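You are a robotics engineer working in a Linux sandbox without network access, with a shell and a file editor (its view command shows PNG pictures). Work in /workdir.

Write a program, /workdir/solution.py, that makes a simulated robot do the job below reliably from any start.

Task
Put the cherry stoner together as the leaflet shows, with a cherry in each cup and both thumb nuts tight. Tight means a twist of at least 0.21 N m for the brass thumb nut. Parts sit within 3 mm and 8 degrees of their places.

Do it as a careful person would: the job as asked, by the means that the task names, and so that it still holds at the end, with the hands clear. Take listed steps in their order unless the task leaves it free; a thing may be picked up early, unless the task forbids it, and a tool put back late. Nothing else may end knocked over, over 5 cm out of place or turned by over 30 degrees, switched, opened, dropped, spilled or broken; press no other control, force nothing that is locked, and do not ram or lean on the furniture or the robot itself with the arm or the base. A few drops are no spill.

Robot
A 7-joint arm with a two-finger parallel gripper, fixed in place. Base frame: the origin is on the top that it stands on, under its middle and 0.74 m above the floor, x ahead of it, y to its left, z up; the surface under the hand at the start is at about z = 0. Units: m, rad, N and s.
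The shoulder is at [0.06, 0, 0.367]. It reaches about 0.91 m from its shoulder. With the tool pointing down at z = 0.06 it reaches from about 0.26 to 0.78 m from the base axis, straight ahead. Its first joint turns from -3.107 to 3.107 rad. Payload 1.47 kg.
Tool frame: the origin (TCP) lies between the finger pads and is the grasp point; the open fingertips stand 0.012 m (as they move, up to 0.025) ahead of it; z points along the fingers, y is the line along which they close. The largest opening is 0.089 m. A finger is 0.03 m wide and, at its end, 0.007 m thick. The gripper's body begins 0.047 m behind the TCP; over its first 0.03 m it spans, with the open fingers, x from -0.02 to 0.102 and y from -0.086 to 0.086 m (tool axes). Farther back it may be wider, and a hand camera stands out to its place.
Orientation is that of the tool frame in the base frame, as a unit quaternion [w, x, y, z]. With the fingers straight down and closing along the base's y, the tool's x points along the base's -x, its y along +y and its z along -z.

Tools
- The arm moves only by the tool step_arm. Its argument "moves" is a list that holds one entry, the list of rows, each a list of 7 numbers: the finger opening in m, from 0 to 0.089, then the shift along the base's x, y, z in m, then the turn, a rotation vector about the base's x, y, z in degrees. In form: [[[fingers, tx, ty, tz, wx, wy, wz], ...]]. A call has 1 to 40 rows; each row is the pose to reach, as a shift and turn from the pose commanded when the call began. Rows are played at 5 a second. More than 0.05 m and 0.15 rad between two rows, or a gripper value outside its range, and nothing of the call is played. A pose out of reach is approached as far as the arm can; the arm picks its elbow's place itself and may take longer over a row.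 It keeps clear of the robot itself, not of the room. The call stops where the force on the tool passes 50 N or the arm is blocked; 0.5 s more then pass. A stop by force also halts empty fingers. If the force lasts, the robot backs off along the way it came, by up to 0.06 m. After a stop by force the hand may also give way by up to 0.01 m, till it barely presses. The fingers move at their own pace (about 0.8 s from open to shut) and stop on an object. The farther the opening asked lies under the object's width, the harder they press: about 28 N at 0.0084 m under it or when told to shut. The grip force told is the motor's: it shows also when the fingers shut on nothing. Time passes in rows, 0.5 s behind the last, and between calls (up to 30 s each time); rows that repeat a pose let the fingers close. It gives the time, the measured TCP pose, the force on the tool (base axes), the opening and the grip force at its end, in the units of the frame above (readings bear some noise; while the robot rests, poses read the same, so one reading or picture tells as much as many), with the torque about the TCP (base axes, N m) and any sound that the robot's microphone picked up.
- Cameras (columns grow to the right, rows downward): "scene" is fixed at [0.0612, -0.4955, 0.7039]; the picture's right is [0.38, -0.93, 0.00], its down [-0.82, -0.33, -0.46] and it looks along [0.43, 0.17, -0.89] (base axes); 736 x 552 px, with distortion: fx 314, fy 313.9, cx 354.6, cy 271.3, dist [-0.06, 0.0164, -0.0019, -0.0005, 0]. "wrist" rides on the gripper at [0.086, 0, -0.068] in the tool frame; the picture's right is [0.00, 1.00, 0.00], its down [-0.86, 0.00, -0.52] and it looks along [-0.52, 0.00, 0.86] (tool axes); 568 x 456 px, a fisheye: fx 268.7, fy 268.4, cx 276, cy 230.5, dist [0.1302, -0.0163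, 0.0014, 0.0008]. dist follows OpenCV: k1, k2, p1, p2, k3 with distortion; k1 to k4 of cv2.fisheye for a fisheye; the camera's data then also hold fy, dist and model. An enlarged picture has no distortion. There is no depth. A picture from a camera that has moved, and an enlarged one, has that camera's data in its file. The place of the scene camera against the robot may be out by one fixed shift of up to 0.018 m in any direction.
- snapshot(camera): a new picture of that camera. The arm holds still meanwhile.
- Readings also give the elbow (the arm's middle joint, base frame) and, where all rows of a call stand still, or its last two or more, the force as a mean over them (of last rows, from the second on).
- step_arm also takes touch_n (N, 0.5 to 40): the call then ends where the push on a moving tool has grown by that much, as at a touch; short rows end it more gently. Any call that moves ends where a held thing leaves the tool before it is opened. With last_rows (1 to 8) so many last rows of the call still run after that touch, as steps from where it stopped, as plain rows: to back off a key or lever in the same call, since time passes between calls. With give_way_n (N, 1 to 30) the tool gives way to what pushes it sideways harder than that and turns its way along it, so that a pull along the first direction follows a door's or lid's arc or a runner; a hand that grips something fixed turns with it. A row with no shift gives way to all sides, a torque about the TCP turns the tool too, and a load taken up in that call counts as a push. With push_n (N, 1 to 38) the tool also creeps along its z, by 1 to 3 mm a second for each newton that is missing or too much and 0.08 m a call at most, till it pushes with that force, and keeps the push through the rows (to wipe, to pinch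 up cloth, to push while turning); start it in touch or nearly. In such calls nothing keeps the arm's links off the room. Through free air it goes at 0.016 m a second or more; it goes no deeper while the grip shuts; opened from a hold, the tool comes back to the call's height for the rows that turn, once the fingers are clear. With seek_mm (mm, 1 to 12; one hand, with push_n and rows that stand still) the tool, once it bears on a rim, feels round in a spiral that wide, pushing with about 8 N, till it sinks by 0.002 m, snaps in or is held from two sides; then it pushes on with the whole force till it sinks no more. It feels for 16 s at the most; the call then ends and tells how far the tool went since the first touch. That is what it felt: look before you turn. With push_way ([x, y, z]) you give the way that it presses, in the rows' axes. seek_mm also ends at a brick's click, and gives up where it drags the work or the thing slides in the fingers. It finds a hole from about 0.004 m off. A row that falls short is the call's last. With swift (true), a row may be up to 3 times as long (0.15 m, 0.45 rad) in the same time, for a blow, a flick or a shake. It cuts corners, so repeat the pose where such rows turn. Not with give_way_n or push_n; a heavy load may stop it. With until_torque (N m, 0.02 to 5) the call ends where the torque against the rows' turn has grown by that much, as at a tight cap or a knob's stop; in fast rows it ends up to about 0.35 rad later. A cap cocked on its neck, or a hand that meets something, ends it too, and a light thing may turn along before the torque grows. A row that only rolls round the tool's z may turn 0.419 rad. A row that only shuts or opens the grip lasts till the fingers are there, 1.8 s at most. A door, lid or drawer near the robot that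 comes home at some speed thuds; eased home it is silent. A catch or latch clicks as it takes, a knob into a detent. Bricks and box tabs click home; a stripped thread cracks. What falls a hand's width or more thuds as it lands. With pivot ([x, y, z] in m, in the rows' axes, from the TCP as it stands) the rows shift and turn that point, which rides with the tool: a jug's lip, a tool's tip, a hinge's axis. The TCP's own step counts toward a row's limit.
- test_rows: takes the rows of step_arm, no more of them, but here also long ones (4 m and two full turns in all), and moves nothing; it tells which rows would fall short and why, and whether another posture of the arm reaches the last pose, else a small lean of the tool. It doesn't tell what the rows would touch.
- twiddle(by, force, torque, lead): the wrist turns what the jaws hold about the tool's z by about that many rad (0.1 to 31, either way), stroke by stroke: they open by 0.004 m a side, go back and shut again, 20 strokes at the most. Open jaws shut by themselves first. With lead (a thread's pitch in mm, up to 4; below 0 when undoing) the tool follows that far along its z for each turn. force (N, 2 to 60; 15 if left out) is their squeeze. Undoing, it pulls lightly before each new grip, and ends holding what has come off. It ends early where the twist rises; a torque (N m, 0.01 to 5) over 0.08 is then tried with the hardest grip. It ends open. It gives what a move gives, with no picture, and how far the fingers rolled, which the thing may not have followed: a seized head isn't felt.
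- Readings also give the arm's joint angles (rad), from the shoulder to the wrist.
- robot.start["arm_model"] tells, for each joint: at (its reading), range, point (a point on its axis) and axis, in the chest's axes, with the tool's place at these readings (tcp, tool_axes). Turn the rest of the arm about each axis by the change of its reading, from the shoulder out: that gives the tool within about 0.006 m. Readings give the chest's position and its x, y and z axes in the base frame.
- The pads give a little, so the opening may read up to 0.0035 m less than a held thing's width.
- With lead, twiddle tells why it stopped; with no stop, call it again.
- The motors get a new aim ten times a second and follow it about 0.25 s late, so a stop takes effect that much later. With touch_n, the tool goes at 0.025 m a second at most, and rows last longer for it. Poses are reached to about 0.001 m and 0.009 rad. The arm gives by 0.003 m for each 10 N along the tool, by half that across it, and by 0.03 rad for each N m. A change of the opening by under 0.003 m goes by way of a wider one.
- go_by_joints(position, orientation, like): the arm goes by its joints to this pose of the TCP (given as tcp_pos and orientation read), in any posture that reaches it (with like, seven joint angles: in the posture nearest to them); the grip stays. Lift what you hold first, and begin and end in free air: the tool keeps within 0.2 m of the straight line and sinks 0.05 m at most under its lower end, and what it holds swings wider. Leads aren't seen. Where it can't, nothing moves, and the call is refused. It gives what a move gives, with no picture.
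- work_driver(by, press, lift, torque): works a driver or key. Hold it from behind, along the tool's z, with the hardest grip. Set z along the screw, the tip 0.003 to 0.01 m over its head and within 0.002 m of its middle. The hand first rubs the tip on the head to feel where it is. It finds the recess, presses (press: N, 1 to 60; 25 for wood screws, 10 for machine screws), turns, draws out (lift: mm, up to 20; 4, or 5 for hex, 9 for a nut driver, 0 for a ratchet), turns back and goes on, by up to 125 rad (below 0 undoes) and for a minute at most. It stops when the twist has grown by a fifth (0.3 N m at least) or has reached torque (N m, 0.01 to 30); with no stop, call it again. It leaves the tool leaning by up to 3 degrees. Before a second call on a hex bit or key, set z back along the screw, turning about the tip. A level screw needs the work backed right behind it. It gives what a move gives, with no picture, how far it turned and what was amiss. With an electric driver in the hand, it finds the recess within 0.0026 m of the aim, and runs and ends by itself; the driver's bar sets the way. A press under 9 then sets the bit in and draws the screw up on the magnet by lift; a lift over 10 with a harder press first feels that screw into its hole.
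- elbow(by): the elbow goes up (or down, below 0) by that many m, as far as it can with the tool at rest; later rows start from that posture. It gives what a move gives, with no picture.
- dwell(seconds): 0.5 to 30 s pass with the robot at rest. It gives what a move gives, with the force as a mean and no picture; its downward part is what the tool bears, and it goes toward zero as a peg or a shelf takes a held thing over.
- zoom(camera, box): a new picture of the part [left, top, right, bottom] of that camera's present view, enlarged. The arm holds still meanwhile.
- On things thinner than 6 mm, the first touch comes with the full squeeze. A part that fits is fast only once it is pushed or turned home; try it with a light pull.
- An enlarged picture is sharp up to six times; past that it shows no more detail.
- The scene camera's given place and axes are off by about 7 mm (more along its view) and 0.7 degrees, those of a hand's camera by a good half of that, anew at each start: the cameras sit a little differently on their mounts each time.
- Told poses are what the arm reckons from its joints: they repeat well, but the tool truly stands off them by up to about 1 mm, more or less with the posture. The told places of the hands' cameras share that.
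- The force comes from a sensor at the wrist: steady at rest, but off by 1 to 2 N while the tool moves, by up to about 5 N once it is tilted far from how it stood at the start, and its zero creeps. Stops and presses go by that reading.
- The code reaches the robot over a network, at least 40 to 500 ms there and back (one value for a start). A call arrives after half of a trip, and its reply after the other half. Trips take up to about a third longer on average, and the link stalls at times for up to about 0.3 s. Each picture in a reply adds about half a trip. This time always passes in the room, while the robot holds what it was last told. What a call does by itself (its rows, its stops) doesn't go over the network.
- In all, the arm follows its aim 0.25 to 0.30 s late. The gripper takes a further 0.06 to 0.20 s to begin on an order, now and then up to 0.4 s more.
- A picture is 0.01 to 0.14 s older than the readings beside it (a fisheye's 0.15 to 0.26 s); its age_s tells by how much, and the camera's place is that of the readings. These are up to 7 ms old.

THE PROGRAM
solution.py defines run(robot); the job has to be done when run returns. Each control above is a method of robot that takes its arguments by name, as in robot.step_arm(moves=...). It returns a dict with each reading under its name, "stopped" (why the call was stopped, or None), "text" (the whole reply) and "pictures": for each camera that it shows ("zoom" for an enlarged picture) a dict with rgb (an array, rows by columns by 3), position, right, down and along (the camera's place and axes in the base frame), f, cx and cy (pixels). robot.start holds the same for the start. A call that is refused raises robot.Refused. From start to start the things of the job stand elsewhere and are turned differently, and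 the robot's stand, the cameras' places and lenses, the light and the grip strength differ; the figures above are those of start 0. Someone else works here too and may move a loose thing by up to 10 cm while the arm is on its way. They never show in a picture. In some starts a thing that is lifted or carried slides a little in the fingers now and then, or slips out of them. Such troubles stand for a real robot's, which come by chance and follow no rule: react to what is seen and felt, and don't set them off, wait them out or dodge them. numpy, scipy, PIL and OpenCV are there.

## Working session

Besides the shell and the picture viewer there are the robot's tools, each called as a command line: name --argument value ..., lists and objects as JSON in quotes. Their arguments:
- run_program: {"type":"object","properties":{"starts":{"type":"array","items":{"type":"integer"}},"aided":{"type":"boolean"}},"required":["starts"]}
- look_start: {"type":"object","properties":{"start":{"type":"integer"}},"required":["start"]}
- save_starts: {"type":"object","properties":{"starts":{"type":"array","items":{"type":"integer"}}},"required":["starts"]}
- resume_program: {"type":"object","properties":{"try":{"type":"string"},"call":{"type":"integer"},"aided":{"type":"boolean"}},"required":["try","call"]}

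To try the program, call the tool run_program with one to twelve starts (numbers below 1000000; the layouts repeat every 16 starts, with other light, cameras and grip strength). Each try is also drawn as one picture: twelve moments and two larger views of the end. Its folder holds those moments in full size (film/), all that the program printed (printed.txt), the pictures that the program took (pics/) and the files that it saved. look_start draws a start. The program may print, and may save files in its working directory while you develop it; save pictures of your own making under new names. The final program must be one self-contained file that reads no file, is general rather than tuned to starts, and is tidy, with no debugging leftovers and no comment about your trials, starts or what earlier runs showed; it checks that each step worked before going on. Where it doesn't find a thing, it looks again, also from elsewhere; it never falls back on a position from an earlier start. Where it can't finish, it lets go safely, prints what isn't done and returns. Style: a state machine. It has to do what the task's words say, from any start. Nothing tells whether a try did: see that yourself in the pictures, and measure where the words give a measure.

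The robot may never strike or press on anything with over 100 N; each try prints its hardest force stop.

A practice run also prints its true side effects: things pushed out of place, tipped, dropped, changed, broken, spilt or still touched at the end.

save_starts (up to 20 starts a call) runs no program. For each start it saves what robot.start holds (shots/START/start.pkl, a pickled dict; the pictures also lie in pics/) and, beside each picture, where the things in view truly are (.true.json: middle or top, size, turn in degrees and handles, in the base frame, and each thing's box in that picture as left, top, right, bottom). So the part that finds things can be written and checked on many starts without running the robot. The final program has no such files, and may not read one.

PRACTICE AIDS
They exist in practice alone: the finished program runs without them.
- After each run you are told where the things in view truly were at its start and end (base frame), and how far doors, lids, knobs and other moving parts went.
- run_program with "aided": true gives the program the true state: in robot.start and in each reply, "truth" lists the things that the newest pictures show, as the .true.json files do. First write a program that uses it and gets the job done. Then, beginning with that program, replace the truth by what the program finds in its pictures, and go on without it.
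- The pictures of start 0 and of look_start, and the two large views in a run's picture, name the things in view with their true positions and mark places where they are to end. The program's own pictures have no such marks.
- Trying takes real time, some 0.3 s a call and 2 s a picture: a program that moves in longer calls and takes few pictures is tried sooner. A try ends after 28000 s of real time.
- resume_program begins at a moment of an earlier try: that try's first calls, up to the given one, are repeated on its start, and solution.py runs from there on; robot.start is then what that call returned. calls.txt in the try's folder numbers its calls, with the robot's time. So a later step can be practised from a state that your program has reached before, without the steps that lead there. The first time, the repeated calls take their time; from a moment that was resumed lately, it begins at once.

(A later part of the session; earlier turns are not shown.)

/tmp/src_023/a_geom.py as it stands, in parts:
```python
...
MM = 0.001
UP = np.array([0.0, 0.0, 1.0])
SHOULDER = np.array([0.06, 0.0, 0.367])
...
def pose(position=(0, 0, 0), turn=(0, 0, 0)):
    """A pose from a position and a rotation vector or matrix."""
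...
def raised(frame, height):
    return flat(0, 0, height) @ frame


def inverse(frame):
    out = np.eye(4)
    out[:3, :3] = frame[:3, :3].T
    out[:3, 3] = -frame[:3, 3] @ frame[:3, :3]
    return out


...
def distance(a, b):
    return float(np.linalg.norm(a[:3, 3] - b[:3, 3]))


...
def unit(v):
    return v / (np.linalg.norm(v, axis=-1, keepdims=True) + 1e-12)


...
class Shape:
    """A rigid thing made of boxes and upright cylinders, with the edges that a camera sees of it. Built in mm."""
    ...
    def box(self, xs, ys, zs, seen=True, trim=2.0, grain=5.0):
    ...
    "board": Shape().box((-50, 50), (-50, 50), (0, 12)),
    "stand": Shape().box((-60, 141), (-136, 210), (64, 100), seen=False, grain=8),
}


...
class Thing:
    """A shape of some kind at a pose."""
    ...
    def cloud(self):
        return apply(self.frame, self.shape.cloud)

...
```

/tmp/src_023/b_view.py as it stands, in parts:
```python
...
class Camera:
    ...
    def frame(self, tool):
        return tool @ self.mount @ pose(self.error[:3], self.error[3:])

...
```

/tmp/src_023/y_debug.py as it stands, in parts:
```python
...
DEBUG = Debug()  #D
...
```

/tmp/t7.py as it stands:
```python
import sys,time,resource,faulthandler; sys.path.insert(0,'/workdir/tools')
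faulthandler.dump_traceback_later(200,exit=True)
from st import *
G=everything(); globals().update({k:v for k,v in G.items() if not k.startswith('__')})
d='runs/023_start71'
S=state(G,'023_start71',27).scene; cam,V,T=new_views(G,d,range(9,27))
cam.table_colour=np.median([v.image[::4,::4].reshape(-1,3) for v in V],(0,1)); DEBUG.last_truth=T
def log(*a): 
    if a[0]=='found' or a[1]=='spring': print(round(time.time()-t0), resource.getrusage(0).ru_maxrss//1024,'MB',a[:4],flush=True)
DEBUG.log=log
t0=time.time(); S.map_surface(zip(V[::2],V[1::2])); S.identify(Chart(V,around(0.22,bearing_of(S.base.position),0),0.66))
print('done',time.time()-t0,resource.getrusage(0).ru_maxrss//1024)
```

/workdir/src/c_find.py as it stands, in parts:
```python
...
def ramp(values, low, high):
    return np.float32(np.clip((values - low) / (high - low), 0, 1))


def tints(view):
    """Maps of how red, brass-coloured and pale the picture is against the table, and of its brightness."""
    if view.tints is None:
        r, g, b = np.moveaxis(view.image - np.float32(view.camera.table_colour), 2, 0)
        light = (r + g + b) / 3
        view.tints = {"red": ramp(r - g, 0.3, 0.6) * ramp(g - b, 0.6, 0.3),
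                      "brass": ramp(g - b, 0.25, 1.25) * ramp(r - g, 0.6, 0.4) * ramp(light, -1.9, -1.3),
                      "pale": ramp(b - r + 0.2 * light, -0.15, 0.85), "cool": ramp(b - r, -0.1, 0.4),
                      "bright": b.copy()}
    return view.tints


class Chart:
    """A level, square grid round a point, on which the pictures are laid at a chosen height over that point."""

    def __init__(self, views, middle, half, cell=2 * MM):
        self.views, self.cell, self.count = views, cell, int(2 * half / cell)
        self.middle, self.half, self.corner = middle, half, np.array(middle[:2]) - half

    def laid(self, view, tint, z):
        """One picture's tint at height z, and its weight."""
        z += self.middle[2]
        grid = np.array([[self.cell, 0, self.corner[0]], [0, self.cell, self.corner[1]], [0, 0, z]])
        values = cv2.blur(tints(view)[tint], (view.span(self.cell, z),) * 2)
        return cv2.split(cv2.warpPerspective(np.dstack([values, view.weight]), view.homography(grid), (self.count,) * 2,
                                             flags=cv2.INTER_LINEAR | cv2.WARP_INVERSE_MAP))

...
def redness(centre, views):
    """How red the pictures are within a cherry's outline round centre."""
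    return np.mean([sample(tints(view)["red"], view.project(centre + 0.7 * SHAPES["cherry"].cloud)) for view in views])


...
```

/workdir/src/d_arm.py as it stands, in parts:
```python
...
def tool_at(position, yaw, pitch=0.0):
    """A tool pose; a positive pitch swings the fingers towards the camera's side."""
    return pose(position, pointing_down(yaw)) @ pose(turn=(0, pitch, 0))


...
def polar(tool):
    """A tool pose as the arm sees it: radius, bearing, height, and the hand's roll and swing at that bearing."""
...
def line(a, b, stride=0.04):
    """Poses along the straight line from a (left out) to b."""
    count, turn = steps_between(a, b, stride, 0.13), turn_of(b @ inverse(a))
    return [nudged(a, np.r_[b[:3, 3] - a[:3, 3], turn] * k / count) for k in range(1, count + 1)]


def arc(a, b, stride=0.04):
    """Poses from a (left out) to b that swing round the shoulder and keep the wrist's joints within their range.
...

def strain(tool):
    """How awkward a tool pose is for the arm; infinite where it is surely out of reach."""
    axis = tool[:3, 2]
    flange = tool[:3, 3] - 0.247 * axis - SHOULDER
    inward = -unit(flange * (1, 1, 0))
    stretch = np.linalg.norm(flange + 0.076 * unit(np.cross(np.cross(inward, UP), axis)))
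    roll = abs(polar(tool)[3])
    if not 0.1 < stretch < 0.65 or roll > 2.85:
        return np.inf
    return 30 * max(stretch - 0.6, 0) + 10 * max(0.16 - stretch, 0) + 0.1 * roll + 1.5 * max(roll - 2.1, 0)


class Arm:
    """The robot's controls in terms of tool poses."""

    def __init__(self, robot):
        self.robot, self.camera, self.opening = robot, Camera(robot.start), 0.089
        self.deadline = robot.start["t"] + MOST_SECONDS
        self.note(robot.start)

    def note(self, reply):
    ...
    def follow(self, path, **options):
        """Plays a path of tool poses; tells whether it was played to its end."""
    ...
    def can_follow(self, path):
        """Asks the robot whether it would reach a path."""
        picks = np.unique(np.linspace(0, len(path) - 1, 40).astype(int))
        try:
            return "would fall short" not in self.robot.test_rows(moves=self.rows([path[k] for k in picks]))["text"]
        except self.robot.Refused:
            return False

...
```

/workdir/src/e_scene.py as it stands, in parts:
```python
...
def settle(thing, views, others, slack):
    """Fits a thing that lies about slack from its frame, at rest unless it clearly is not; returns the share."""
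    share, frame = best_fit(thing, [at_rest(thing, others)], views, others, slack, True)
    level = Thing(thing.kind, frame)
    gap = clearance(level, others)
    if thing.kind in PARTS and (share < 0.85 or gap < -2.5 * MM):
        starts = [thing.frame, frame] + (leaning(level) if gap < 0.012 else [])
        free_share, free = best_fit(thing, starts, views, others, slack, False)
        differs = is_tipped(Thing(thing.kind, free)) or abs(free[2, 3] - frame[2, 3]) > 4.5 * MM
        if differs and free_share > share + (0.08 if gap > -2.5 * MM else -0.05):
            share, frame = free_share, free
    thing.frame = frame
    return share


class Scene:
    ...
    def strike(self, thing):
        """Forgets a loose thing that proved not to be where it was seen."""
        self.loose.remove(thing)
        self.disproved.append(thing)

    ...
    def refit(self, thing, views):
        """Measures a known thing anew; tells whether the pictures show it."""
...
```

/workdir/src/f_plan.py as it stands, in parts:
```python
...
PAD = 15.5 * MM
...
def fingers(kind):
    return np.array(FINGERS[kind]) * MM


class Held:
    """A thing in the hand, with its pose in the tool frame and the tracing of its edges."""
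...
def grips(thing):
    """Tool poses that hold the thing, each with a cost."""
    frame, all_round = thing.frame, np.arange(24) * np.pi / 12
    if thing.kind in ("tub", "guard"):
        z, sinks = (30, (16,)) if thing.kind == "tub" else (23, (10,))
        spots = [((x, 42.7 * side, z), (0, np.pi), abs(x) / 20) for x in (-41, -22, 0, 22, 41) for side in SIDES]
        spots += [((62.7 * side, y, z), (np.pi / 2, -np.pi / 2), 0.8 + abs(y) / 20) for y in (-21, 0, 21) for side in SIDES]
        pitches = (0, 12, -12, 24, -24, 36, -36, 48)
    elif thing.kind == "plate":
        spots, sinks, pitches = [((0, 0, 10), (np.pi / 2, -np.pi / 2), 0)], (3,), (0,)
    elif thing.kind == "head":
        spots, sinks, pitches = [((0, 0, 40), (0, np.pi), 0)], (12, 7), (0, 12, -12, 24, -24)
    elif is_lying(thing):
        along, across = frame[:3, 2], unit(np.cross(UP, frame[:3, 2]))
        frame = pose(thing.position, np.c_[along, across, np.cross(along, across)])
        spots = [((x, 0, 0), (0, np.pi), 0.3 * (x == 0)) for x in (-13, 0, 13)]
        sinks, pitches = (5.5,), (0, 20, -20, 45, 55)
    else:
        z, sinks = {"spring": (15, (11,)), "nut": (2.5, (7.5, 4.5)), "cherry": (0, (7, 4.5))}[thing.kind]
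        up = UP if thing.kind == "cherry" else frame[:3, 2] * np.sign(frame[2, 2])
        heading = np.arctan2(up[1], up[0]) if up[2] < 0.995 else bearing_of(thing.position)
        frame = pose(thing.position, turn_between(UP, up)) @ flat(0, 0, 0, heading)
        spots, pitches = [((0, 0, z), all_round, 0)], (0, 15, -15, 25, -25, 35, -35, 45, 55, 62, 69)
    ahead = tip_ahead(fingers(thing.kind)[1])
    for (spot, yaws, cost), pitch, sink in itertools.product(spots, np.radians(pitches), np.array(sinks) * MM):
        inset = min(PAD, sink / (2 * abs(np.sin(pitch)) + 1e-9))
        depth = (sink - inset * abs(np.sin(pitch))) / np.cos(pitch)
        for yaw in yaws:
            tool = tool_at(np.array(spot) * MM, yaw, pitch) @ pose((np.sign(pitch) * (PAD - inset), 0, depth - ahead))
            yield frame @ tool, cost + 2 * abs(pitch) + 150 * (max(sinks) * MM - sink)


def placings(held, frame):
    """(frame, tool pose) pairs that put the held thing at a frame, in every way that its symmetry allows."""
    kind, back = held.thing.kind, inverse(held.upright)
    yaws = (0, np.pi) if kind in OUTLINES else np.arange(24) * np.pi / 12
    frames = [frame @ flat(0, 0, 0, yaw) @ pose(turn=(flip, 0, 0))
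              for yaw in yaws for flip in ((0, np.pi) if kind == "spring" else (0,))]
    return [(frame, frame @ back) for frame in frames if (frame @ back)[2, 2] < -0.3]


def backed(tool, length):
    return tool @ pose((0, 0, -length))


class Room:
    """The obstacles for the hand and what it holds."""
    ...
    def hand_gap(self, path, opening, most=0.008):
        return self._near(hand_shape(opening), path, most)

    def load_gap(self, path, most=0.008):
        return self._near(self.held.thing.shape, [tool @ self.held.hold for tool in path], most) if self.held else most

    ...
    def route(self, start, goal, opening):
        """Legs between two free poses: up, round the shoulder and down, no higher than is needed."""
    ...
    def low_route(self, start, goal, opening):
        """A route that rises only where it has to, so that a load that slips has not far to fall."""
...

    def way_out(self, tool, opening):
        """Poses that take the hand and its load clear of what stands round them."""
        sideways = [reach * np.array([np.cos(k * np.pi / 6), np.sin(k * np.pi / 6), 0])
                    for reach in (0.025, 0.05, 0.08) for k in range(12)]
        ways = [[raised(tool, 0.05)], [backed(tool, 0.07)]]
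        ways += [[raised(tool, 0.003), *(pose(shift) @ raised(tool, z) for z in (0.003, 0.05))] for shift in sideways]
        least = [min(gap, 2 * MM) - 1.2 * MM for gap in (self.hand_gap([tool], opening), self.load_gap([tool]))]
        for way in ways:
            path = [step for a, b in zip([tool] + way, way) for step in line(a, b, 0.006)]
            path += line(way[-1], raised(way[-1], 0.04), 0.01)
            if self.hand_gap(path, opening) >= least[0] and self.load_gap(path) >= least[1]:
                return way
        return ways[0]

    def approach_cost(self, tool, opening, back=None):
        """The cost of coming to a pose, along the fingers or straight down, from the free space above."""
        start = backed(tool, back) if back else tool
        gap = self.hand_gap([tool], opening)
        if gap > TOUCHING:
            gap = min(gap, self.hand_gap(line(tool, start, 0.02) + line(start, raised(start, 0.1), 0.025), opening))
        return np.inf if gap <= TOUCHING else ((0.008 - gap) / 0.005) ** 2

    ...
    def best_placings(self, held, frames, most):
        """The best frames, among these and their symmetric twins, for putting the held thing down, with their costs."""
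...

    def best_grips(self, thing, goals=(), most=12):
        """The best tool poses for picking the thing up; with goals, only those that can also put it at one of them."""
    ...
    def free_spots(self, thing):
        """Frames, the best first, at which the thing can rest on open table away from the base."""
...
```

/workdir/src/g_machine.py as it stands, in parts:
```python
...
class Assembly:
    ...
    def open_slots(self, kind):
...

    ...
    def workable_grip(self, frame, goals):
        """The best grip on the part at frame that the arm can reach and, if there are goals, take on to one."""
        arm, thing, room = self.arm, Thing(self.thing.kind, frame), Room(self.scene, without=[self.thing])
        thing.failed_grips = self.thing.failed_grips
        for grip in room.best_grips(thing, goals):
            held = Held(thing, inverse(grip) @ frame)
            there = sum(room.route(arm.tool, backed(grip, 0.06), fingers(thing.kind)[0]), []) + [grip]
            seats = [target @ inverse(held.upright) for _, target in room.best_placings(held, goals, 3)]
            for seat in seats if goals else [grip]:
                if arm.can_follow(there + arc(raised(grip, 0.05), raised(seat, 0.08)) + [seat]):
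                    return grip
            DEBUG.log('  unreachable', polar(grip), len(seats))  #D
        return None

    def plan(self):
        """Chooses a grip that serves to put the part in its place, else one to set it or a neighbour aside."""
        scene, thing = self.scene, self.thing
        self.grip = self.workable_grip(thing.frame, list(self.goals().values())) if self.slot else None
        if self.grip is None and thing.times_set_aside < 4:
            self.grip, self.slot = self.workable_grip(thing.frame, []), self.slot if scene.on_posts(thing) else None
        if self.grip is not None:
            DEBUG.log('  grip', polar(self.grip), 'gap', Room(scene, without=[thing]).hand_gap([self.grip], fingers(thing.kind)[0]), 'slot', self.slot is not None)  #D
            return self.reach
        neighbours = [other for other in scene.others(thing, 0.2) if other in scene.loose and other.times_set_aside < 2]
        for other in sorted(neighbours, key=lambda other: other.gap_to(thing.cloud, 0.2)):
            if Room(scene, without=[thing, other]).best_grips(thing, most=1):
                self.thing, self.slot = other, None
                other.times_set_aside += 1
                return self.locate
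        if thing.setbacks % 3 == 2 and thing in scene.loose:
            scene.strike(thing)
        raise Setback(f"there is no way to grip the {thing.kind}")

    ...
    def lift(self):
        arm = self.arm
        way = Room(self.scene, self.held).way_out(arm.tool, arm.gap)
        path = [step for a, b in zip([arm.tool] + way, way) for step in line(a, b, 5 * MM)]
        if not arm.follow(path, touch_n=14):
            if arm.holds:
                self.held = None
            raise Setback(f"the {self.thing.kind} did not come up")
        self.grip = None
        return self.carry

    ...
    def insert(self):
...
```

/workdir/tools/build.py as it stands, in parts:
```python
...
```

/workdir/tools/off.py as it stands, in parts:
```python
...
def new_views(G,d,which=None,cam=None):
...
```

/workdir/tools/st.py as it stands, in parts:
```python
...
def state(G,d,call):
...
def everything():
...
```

```bash
cd /workdir && python - <<'EOF'
def sub(f,a,b):
    s=open(f).read(); assert s.count(a)==1,(f,a,s.count(a)); open(f,'w').write(s.replace(a,b))
sub('src/a_geom.py','''    "stand": Shape().box((-60, 141), (-136, 210), (64, 100), seen=False, grain=8),
''','''    "stand": Shape().box((-60, 141), (-136, 210), (64, 100), seen=False, grain=8)
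                    .box((10, 120), (-55, 55), (100, 300), seen=False, grain=12),
''')
d='src/d_arm.py'
s=open(d).read(); i=s.index('def strain(tool):'); j=s.index('class Arm:')
s=s[:i]+'''def strain(tool):
    """How awkward a tool pose is for the arm; infinite where it is surely out of reach."""
    axis = tool[:3, 2]
    flange = tool[:3, 3] - 0.247 * axis - SHOULDER
    inward = -unit(flange * (1, 1, 0))
    wrist = flange + 0.076 * unit(np.cross(np.cross(inward, UP), axis))
    stretch, roll = np.linalg.norm(wrist), abs(polar(tool)[3])
    if not 0.1 < stretch < 0.65 or roll > 2.85:
        return np.inf
    forearm = np.arctan2(-wrist @ inward, wrist[2]) + np.arccos(min(1, (stretch + 0.0347 / stretch) / 0.702)) + 0.222
    bent_back = forearm + np.arctan2(-axis @ inward, -axis[2]) - np.pi
    return (30 * max(stretch - 0.6, 0) + 10 * max(0.16 - stretch, 0) + 0.1 * roll + 1.5 * max(roll - 2.1, 0)
            + max(bent_back - 0.4, 0))


'''+s[j:]
open(d,'w').write(s)
sub('src/e_scene.py','''        if differs and free_share > share + (0.08 if gap > -2.5 * MM else -0.05):
''','''        sunk = Thing(thing.kind, free).cloud[:, 2].min() < -2.5 * MM
        if differs and not sunk and free_share > share + (0.08 if gap > -2.5 * MM else -0.05):
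''')
f='src/f_plan.py'
s=open(f).read(); i=s.index('    def way_out(self'); j=s.index('    def approach_cost')
s=s[:i]+'''    def ways_out(self, tool, opening):
        """Paths, the best first, that take the hand and its load clear of what stands round them."""
        sideways = [reach * np.array([np.cos(k * np.pi / 6), np.sin(k * np.pi / 6), 0])
                    for reach in (0.025, 0.05, 0.08) for k in range(12)]
        ways = [[raised(tool, 0.05)], [backed(tool, 0.07)]][::-1 if polar(tool)[0] < 0.22 else 1]
        ways += [[raised(tool, 0.003), *(pose(shift) @ raised(tool, z) for z in (0.003, 0.05))] for shift in sideways]
        least = [min(gap, 2 * MM) - 1.2 * MM for gap in (self.hand_gap([tool], opening), self.load_gap([tool]))]
        for way in ways:
            path = [step for a, b in zip([tool] + way, way) for step in line(a, b, 5 * MM)]
            onward = path + line(way[-1], raised(way[-1], 0.04), 0.01)
            if self.hand_gap(onward, opening) >= least[0] and self.load_gap(onward) >= least[1]:
                yield path

'''+s[j:]
open(f,'w').write(s)
g='src/g_machine.py'
sub(g,'''        way = Room(self.scene, self.held).way_out(arm.tool, arm.gap)
        path = [step for a, b in zip([arm.tool] + way, way) for step in line(a, b, 5 * MM)]
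        if not arm.follow(path, touch_n=14):
            if arm.holds:
                self.held = None
''','''        ways = filter(arm.can_follow, Room(self.scene, self.held).ways_out(arm.tool, arm.gap))
        if not arm.follow(next(ways, line(arm.tool, backed(arm.tool, 0.05), 5 * MM)), touch_n=14):
            if arm.holds and distance(arm.tool, self.grip) < 0.01:
                self.held = None
''')
sub(g,'''            held = Held(thing, inverse(grip) @ frame)
            there = sum(room.route(arm.tool, backed(grip, 0.06), fingers(thing.kind)[0]), []) + [grip]
            seats = [target @ inverse(held.upright) for _, target in room.best_placings(held, goals, 3)]
            for seat in seats if goals else [grip]:
                if arm.can_follow(there + arc(raised(grip, 0.05), raised(seat, 0.08)) + [seat]):
                    return grip
''','''            held, before = Held(thing, inverse(grip) @ frame), backed(grip, 0.06)
            there = sum(room.route(arm.tool, before, fingers(thing.kind)[0]), []) + [grip, before]
            seats = [target @ inverse(held.upright) for _, target in room.best_placings(held, goals, 3)]
            onwards = [arc(raised(before, 0.06), raised(seat, 0.08)) + [seat] for seat in seats] if goals else [[]]
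            if any(arm.can_follow(there + onward) for onward in onwards):
                return grip
''')
sub(g,'''        if thing.setbacks % 3 == 2 and thing in scene.loose:
            scene.strike(thing)
''','''        if thing.setbacks % 3 == 2 and thing in scene.loose:
            scene.strike(thing)
''')
sub('src/d_arm.py','''        picks = np.unique(np.linspace(0, len(path) - 1, 40).astype(int))
''','''        picks = np.unique(np.linspace(0, len(path) - 1, 40).astype(int))
''')
EOF
cat > /tmp/t12.py <<'EOF'
import sys,time; sys.path.insert(0,'/workdir/tools')
from st import *
G=everything(); globals().update({k:v for k,v in G.items() if not k.startswith('__')})
job=state(G,'023_start64',686); S=job.scene; th=job.thing; cam,V,T=new_views(G,'runs/023_start64',[128,129]); DEBUG.last_truth=T
S.refit(th,V); print(th.frame.round(2))
R=Room(S,without=[th]); job.slot=job.open_slots('spring')[0]
for goals in (list(job.goals().values()),[]):
  for g in R.best_grips(th,goals,most=4): print(len(goals),polar(g).round(2),round(R.hand_gap([g],0.023)*1e3,1))
for d,c in (('023_start74',783),('023_start76',791)):
    job=state(G,d,c); S=job.scene; th=job.thing; S.fixed[0]=Thing('stand',np.eye(4))
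    R=Room(S,without=[th]); g=R.best_grips(th,most=3)[0]; print(polar(g).round(2))
    held=Held(th,inverse(g)@th.frame); R=Room(S,held); way=next(R.ways_out(g,0.03)); print('out',polar(way[-1]).round(2))
    spot=next(R.free_spots(th)); print([polar(t@inverse(held.upright)).round(2) for _,t in R.best_placings(held,[spot],2)])
    t=R.best_placings(held,[spot],2)[0][1]
    print([polar(l[-1]).round(2) for l in R.low_route(way[-1],raised(t@inverse(held.upright),0.025),0.03)])
EOF
python /tmp/t12.py; python tools/p_off.py "(48,49,51,52)" 2>&1 | cut -c1-220 | tail -30
```

```text
0686_locate.pkl
  fit spring [0.57] [0.406, -0.314, 0.007] ERR[-0.5, -2.2, 0.5] lean 90.0/90
[[-0.   -0.21 -0.98  0.41]
 [ 0.   -0.98  0.21 -0.31]
 [-1.    0.    0.    0.01]
 [ 0.    0.    0.    1.  ]]
0783_recover.pkl
[ 0.15 -0.38  0.03 -1.64 -0.96  0.06]
out [ 0.16 -0.03  0.07 -1.99 -0.88  0.39]
[array([ 0.3 ,  0.1 ,  0.03, -1.08, -0.84, -0.46]), array([ 0.3 ,  0.05,  0.03,  1.08,  0.84, -0.46])]
[array([ 0.3 ,  0.1 ,  0.07, -1.08, -0.84, -0.46]), array([ 0.3 ,  0.1 ,  0.06, -1.08, -0.84, -0.46])]
0791_recover.pkl
[ 0.14 -0.79  0.03  0.76 -0.42  0.44]
out [ 0.17 -0.62  0.09  0.6  -0.34  0.51]
[array([ 0.3 ,  0.03,  0.03, -0.05,  0.03,  0.61]), array([ 0.3 ,  0.03,  0.03,  0.21, -0.13,  0.6 ])]
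[array([ 0.3 ,  0.03,  0.09, -0.05,  0.03,  0.61]), array([ 0.3 ,  0.03,  0.06, -0.05,  0.03,  0.61])]
Traceback (most recent call last):
  File "/workdir/tools/p_off.py", line 38, in <module>
    seat=P[0][1]@inverse(h.upright); w=R2.way_out(g[0],fingers(t.kind)[1]); legs=R2.low_route(w[-1],raised(seat,slot.hover),fingers(t.kind)[1])
                                       ^^^^^^^^^^
AttributeError: 'Room' object has no attribute 'way_out'. Did you mean: 'ways_out'?
```

```bash
cd /workdir && grep -n "tints" src/*.py | grep -v "^src/c_find" ; python - <<'EOF'
def sub(f,a,b):
    s=open(f).read(); assert s.count(a)==1,(f,a,s.count(a)); open(f,'w').write(s.replace(a,b))
c='src/c_find.py'
s=open(c).read(); i=s.index('def tints(view):'); j=s.index('class Chart:')
s=s[:i]+'''# how red, brass-coloured, pale, cool and bright a colour is, from its logarithms less those of the table's colour
TINTS = {"red": lambda r, g, b: ramp(r - g, 0.3, 0.6) * ramp(g - b, 0.6, 0.3),
         "brass": lambda r, g, b: ramp(g - b, 0.25, 1.25) * ramp(r - g, 0.6, 0.4) * ramp((r + g + b) / 3, -1.9, -1.3),
         "pale": lambda r, g, b: ramp(b - r + (r + g + b) / 15, -0.15, 0.85),
         "cool": lambda r, g, b: ramp(b - r, -0.1, 0.4),
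         "bright": lambda r, g, b: b}


def tinted(view, tint):
    return TINTS[tint](*(plane - np.float32(table) for plane, table in zip(cv2.split(view.image), view.camera.table_colour)))


'''+s[j:]
s=s.replace('tints(view)[tint]','tinted(view, tint)').replace('tints(view)["red"]','tinted(view, "red")')
open(c,'w').write(s)
f='src/f_plan.py'
sub(f,'''    frame, all_round = thing.frame, np.arange(24) * np.pi / 12
''','''    frame, all_round, rolls = thing.frame, np.arange(24) * np.pi / 12, (0,)
''')
sub(f,'''        sinks, pitches = (5.5,), (0, 20, -20, 45, 55)
''','''        sinks, pitches, rolls = (5.5, 2), (0, 20, -20, 45, 55), (0, 0.25, -0.25)
''')
sub(f,'''        for yaw in yaws:
            tool = tool_at(np.array(spot) * MM, yaw, pitch) @ pose((np.sign(pitch) * (PAD - inset), 0, depth - ahead))
            yield frame @ tool, cost + 2 * abs(pitch) + 150 * (max(sinks) * MM - sink)
''','''        for yaw, roll in itertools.product(yaws, rolls):
            tool = tool_at(np.array(spot) * MM, yaw, pitch) @ pose((np.sign(pitch) * (PAD - inset), 0, depth - ahead))
            yield frame @ pose(turn=(roll, 0, 0)) @ tool, cost + 2 * abs(pitch) + 8 * abs(roll) + 150 * (max(sinks) * MM - sink)
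''')
EOF
grep -n "tints" src/*.py; sed -i 's/w=R2.way_out(g\[0\],fingers(t.kind)\[1\])/w=next(R2.ways_out(g[0],fingers(t.kind)[1]))/' tools/p_off.py; sed -n 1,75p src/b_view.py
```

```text
src/b_view.py:50:        self.tints, self._fields = None, {}
src/b_view.py:50:        self.tints, self._fields = None, {}


# ---------------------------------------------------------------- pictures and edge fitting

def picture_axes(picture):
    return np.transpose([picture["right"], picture["down"], picture["along"]])


def sample(image, pixels):
    """The image's values at an array of (column, row) pairs; zero outside."""
    spots = np.asarray(pixels, np.float32).reshape(-1, 2)
    grid = np.concatenate([spots, np.zeros((-len(spots) % 1024, 2), np.float32)]).reshape(-1, 1024, 2)
    values = cv2.remap(image, grid, None, cv2.INTER_LINEAR).reshape(-1, *image.shape[2:])
    return values[:len(spots)].reshape(np.shape(pixels)[:-1] + image.shape[2:])


class Camera:
    """The hand camera: its mount on the tool, its lens, and the error of the mount that calibration finds."""

    PLACE = (0.086, 0.0, -0.068)
    ERROR_SPREAD = np.array([4, 4, 5, 8, 8, 8]) * MM

    def __init__(self, start):
        self.lens = start["pictures"]["wrist"]
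        self.mount = pose(self.PLACE, np.array(start["arm_model"]["tool_axes"]) @ picture_axes(self.lens))
        self.error = np.zeros(6)
        self.table_colour = np.zeros(3)

    def frame(self, tool):
        return tool @ self.mount @ pose(self.error[:3], self.error[3:])

    def fisheye(self, points):
        """Pixels in the full picture of points in the camera's frame."""
        radius = np.hypot(points[:, 0], points[:, 1]) + 1e-12
        angle = np.arctan2(radius, points[:, 2])
        bent = angle * (1 + sum(k * angle ** (2 * i + 2) for i, k in enumerate(self.lens["dist"])))
        return (bent / radius)[:, None] * points[:, :2] * self.lens["f"] + (self.lens["cx"], self.lens["cy"])


class View:
    """One enlarged picture of the hand camera."""

    def __init__(self, picture, camera, tcp, opening):
        self.camera, self.hand = camera, hand_shape(opening, camera=False)
        self.tool = pose(tcp, picture_axes(picture) @ camera.mount[:3, :3].T)
        self.f, self.middle = picture["f"], np.array([picture["cx"], picture["cy"]])
        self.rgb = picture["rgb"]  #D
        self.image = np.log(cv2.GaussianBlur(np.float32(picture["rgb"]), (0, 0), 0.9) + 8)
        self.size = np.array(self.image.shape[1::-1])
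        self.tints, self._fields = None, {}
        self.refresh()

    def refresh(self):
        """Takes over the camera's newest calibration."""
        self.frame = self.camera.frame(self.tool)
        self.eye = self.frame[:3, 3]

    def project(self, points):
        local = (points - self.eye) @ self.frame[:3, :3]
        return local[..., :2] / np.maximum(local[..., 2:], 1e-4) * self.f + self.middle

    def rays(self, pixels):
        return np.c_[(pixels - self.middle) / self.f, np.ones(len(pixels))] @ self.frame[:3, :3].T

    def homography(self, plane):
        """Takes (u, v, 1) to pixels, for the plane whose points are plane @ (u, v, 1)."""
        lens = np.array([[self.f, 0, self.middle[0]], [0, self.f, self.middle[1]], [0, 0, 1]])
        return lens @ self.frame[:3, :3].T @ (plane - np.outer(self.eye, (0, 0, 1)))

    def span(self, length, z):
        """About how many pixels a length at height z covers; odd."""
        return int(length * self.f / max(self.eye[2] - z, 0.05) / 2) * 2 + 1

    def weight(self):
```

```bash
cd /workdir && sed -i 's/self.tints, self._fields = None, {}/self._fields = {}/' src/b_view.py && python /tmp/t12.py | head -12; timeout 250 python /tmp/t7.py 2>&1 | tail -3; python tools/p_off.py "(48,49,51,52)" 2>&1 | cut -c1-200 | grep -v "cherry" | tail -40; python tools/build.py; python tools/names.py
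```

```text
0686_locate.pkl
  fit spring [0.57] [0.406, -0.314, 0.007] ERR[-0.5, -2.2, 0.5] lean 90.0/90
[[-0.   -0.21 -0.98  0.41]
 [ 0.   -0.98  0.21 -0.31]
 [-1.    0.    0.    0.01]
 [ 0.    0.    0.    1.  ]]
0783_recover.pkl
[ 0.15 -0.38  0.03 -1.64 -0.96  0.06]
out [ 0.16 -0.03  0.07 -1.99 -0.88  0.39]
[array([ 0.3 ,  0.1 ,  0.03, -1.08, -0.84, -0.46]), array([ 0.3 ,  0.05,  0.03,  1.08,  0.84, -0.46])]
[array([ 0.3 ,  0.1 ,  0.07, -1.08, -0.84, -0.46]), array([ 0.3 ,  0.1 ,  0.06, -1.08, -0.84, -0.46])]
0791_recover.pkl
17 433 MB ('found', 'spring', array([ 0.25, -0.37,  0.02]), 'ERR[-0.0, 0.5, -0.1] lean 0.0/0')
17 433 MB ('found', 'spring', array([ 0.05, -0.27,  0.02]), 'ERR[-0.1, 0.0, -0.1] lean 0.0/0')
done 16.743623733520508 433
48 8s aside:nut(p0)->[ 0.42 -0.05] aside:tub(p3)->[ 0.63 -0.01] tu:p0g8/8h9-20-7S pl:p0g8/8h9-19-20-18S ch:p0g4/8h11-19S ch:p25g3/8h9-17-19-11S ch:p0g8/8h8-14-18-11S ch:p0g7/3h8-19-11S ch:p0g4/8h8-13-
49 7s aside:spring(p0)->[0.28 0.21] tu:p0g8/8h20-7S pl:p0g8/8h9-19-20-18S ch:p25g3/8h15-18-11S ch:p0g4/8h8-14-19-11S ch:p0g8/8h10-15-17-11S ch:p0g8/3h8-14-18-11S ch:p0g4/8h8-9-12-11S ch:p0g4/3h10-14-1
51 9s aside:nut(p15)->[ 0.42 -0.05] aside:spring(p0)->[ 0.54 -0.04] tu:p0g8/8h12-20-7S pl:p0g8/8h9-19-20-18S ch:p0g2/8h9-19-11S ch:p0g4/8h8-19-11S ch:p0g6/8h10-17-19-11S ch:p0g8/3h8-18-19-11S ch:p35g4
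52 6s aside:nut(p10)->[ 0.39 -0.04] tu:p0g8/8h9-20-7S pl:p0g8/8h9-19-20-18S ch:p0g4/8h9-19-11S ch:p0g1/8h10-17-19-11S ch:p0g8/8h8-14-18-11S ch:p0g8/3h10-19-11S ch:p0g4/8h8-13-11S ch:p0g1/3h10-15-19-11
1991 lines 106153 bytes
undefined ['RESUME']
unused ['last_truth', 'persistent_id', 'persistent_load', 'rgb', 'sys', 'time', 'truth']
unknown attrs []
long lines [904, 913, 1299]
```

```bash
cd /workdir && sed -i 's/(0, 0.25, -0.25)/(0, 0.22, -0.22)/' src/f_plan.py && python /tmp/t12.py | sed -n 7,12p; python tools/p_off.py "(48,49,51)" 2>&1 | sed 's/ch:[^ ]* //g' | cut -c1-330; python tools/build.py
```

```text
2 [ 0.48 -0.74  0.03  0.57  0.    0.41] 0.8
2 [ 0.48 -0.74  0.03 -2.57  0.    0.41] 0.8
2 [ 0.49 -0.73  0.03 -2.53 -0.24  0.77] 1.5
0 [ 0.48 -0.74  0.03  0.57  0.    0.41] 0.8
0 [ 0.48 -0.74  0.03 -2.57  0.    0.41] 0.8
0 [ 0.49 -0.73  0.03 -2.53 -0.24  0.77] 1.5
48 8s aside:nut(p0)->[ 0.42 -0.05] aside:tub(p3)->[ 0.63 -0.01] tu:p0g8/8h9-20-7S pl:p0g8/8h9-19-20-18S aside:guard(p36)->[ 0.68 -0.08] gu:p0g8/1h9-20-12S sp:p0g8/6h14-21S sp:p20g8/7h8-21-20S he:p0g8/8h10-15-18-16S nu:p0g8/8h8-17-19-18S aside:nut(p25)->[ 0.36 -0.04] nu:p0g8/8h8-16-19-18S
49 7s aside:spring(p0)->[0.28 0.21] tu:p0g8/8h20-7S pl:p0g8/8h9-19-20-18S gu:p0g8/1h9-15-20-12S sp:p20g8/7h8-13-15-20S sp:p15g7/7h11-12-18-22S he:p0g8/8h10-15-18-16S nu:p0g8/8h10-18-19S nu:p0g8/8h19-18S
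51 8s aside:nut(p15)->[ 0.42 -0.05] aside:spring(p0)->[ 0.54 -0.04] tu:p0g8/8h12-20-7S pl:p0g8/8h9-19-20-18S aside:guard(p36)->[ 0.68 -0.08] gu:p0g8/1h9-20-12S sp:p20g8/7h8-14-20S sp:p0g5/6h10-12-14-15-21S he:p0g8/8h10-15-18-16S nu:p0g8/8h8-17-19-18S nu:p0g8/8h8-22-19-18S
1991 lines 106153 bytes
```

```bash
cd /workdir && python - <<'EOF'
def sub(f,a,b):
    s=open(f).read(); assert s.count(a)==1,(f,a,s.count(a)); open(f,'w').write(s.replace(a,b))
sub('src/f_plan.py',"if (frame @ back)[2, 2] < -0.3]","if (frame @ back)[2, 2] < (-0.3 if kind == \"nut\" else -0.6)]")
EOF
python /tmp/t12.py | sed -n 7,12p; python tools/p_off.py "(48,49,51)" 2>&1 | sed 's/ch:[^ ]* //g' | cut -c1-330; python tools/build.py
```

```text
2 [ 0.49 -0.73  0.03 -2.53 -0.24  0.77] 1.5
0 [ 0.48 -0.74  0.03  0.57  0.    0.41] 0.8
0 [ 0.48 -0.74  0.03 -2.57  0.    0.41] 0.8
0 [ 0.49 -0.73  0.03 -2.53 -0.24  0.77] 1.5
0783_recover.pkl
[ 0.15 -0.38  0.03 -1.64 -0.96  0.06]
48 8s aside:nut(p0)->[ 0.42 -0.05] aside:tub(p3)->[ 0.63 -0.01] tu:p0g8/8h9-20-7S pl:p0g8/8h9-19-20-18S aside:guard(p36)->[ 0.68 -0.08] gu:p0g8/1h9-20-12S sp:p0g8/6h14-21S sp:p45g6/7h8-10-14-20S he:p0g8/8h10-15-18-16S nu:p0g8/8h8-17-19-18S aside:nut(p25)->[ 0.36 -0.04] nu:p0g8/8h8-16-19-18S
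49 7s aside:spring(p0)->[0.28 0.21] tu:p0g8/8h20-7S pl:p0g8/8h9-19-20-18S gu:p0g8/1h9-15-20-12S aside:spring(p0)->[0.28 0.21] !!FAIL spring sp:p15g7/7h11-12-18-22S he:p0g8/8h10-15-18-16S nu:p0g8/8h10-18-19S nu:p0g8/8h19-18S
51 7s aside:nut(p15)->[ 0.42 -0.05] aside:spring(p0)->[ 0.54 -0.04] tu:p0g8/8h12-20-7S pl:p0g8/8h9-19-20-18S aside:guard(p36)->[ 0.68 -0.08] gu:p0g8/1h9-20-12S sp:p45g8/7h8-15-21-20S sp:p0g5/6h10-12-14-15-21S he:p0g8/8h10-15-18-16S nu:p0g8/8h8-17-19-18S nu:p0g8/8h8-22-19-18S
1991 lines 106182 bytes
```

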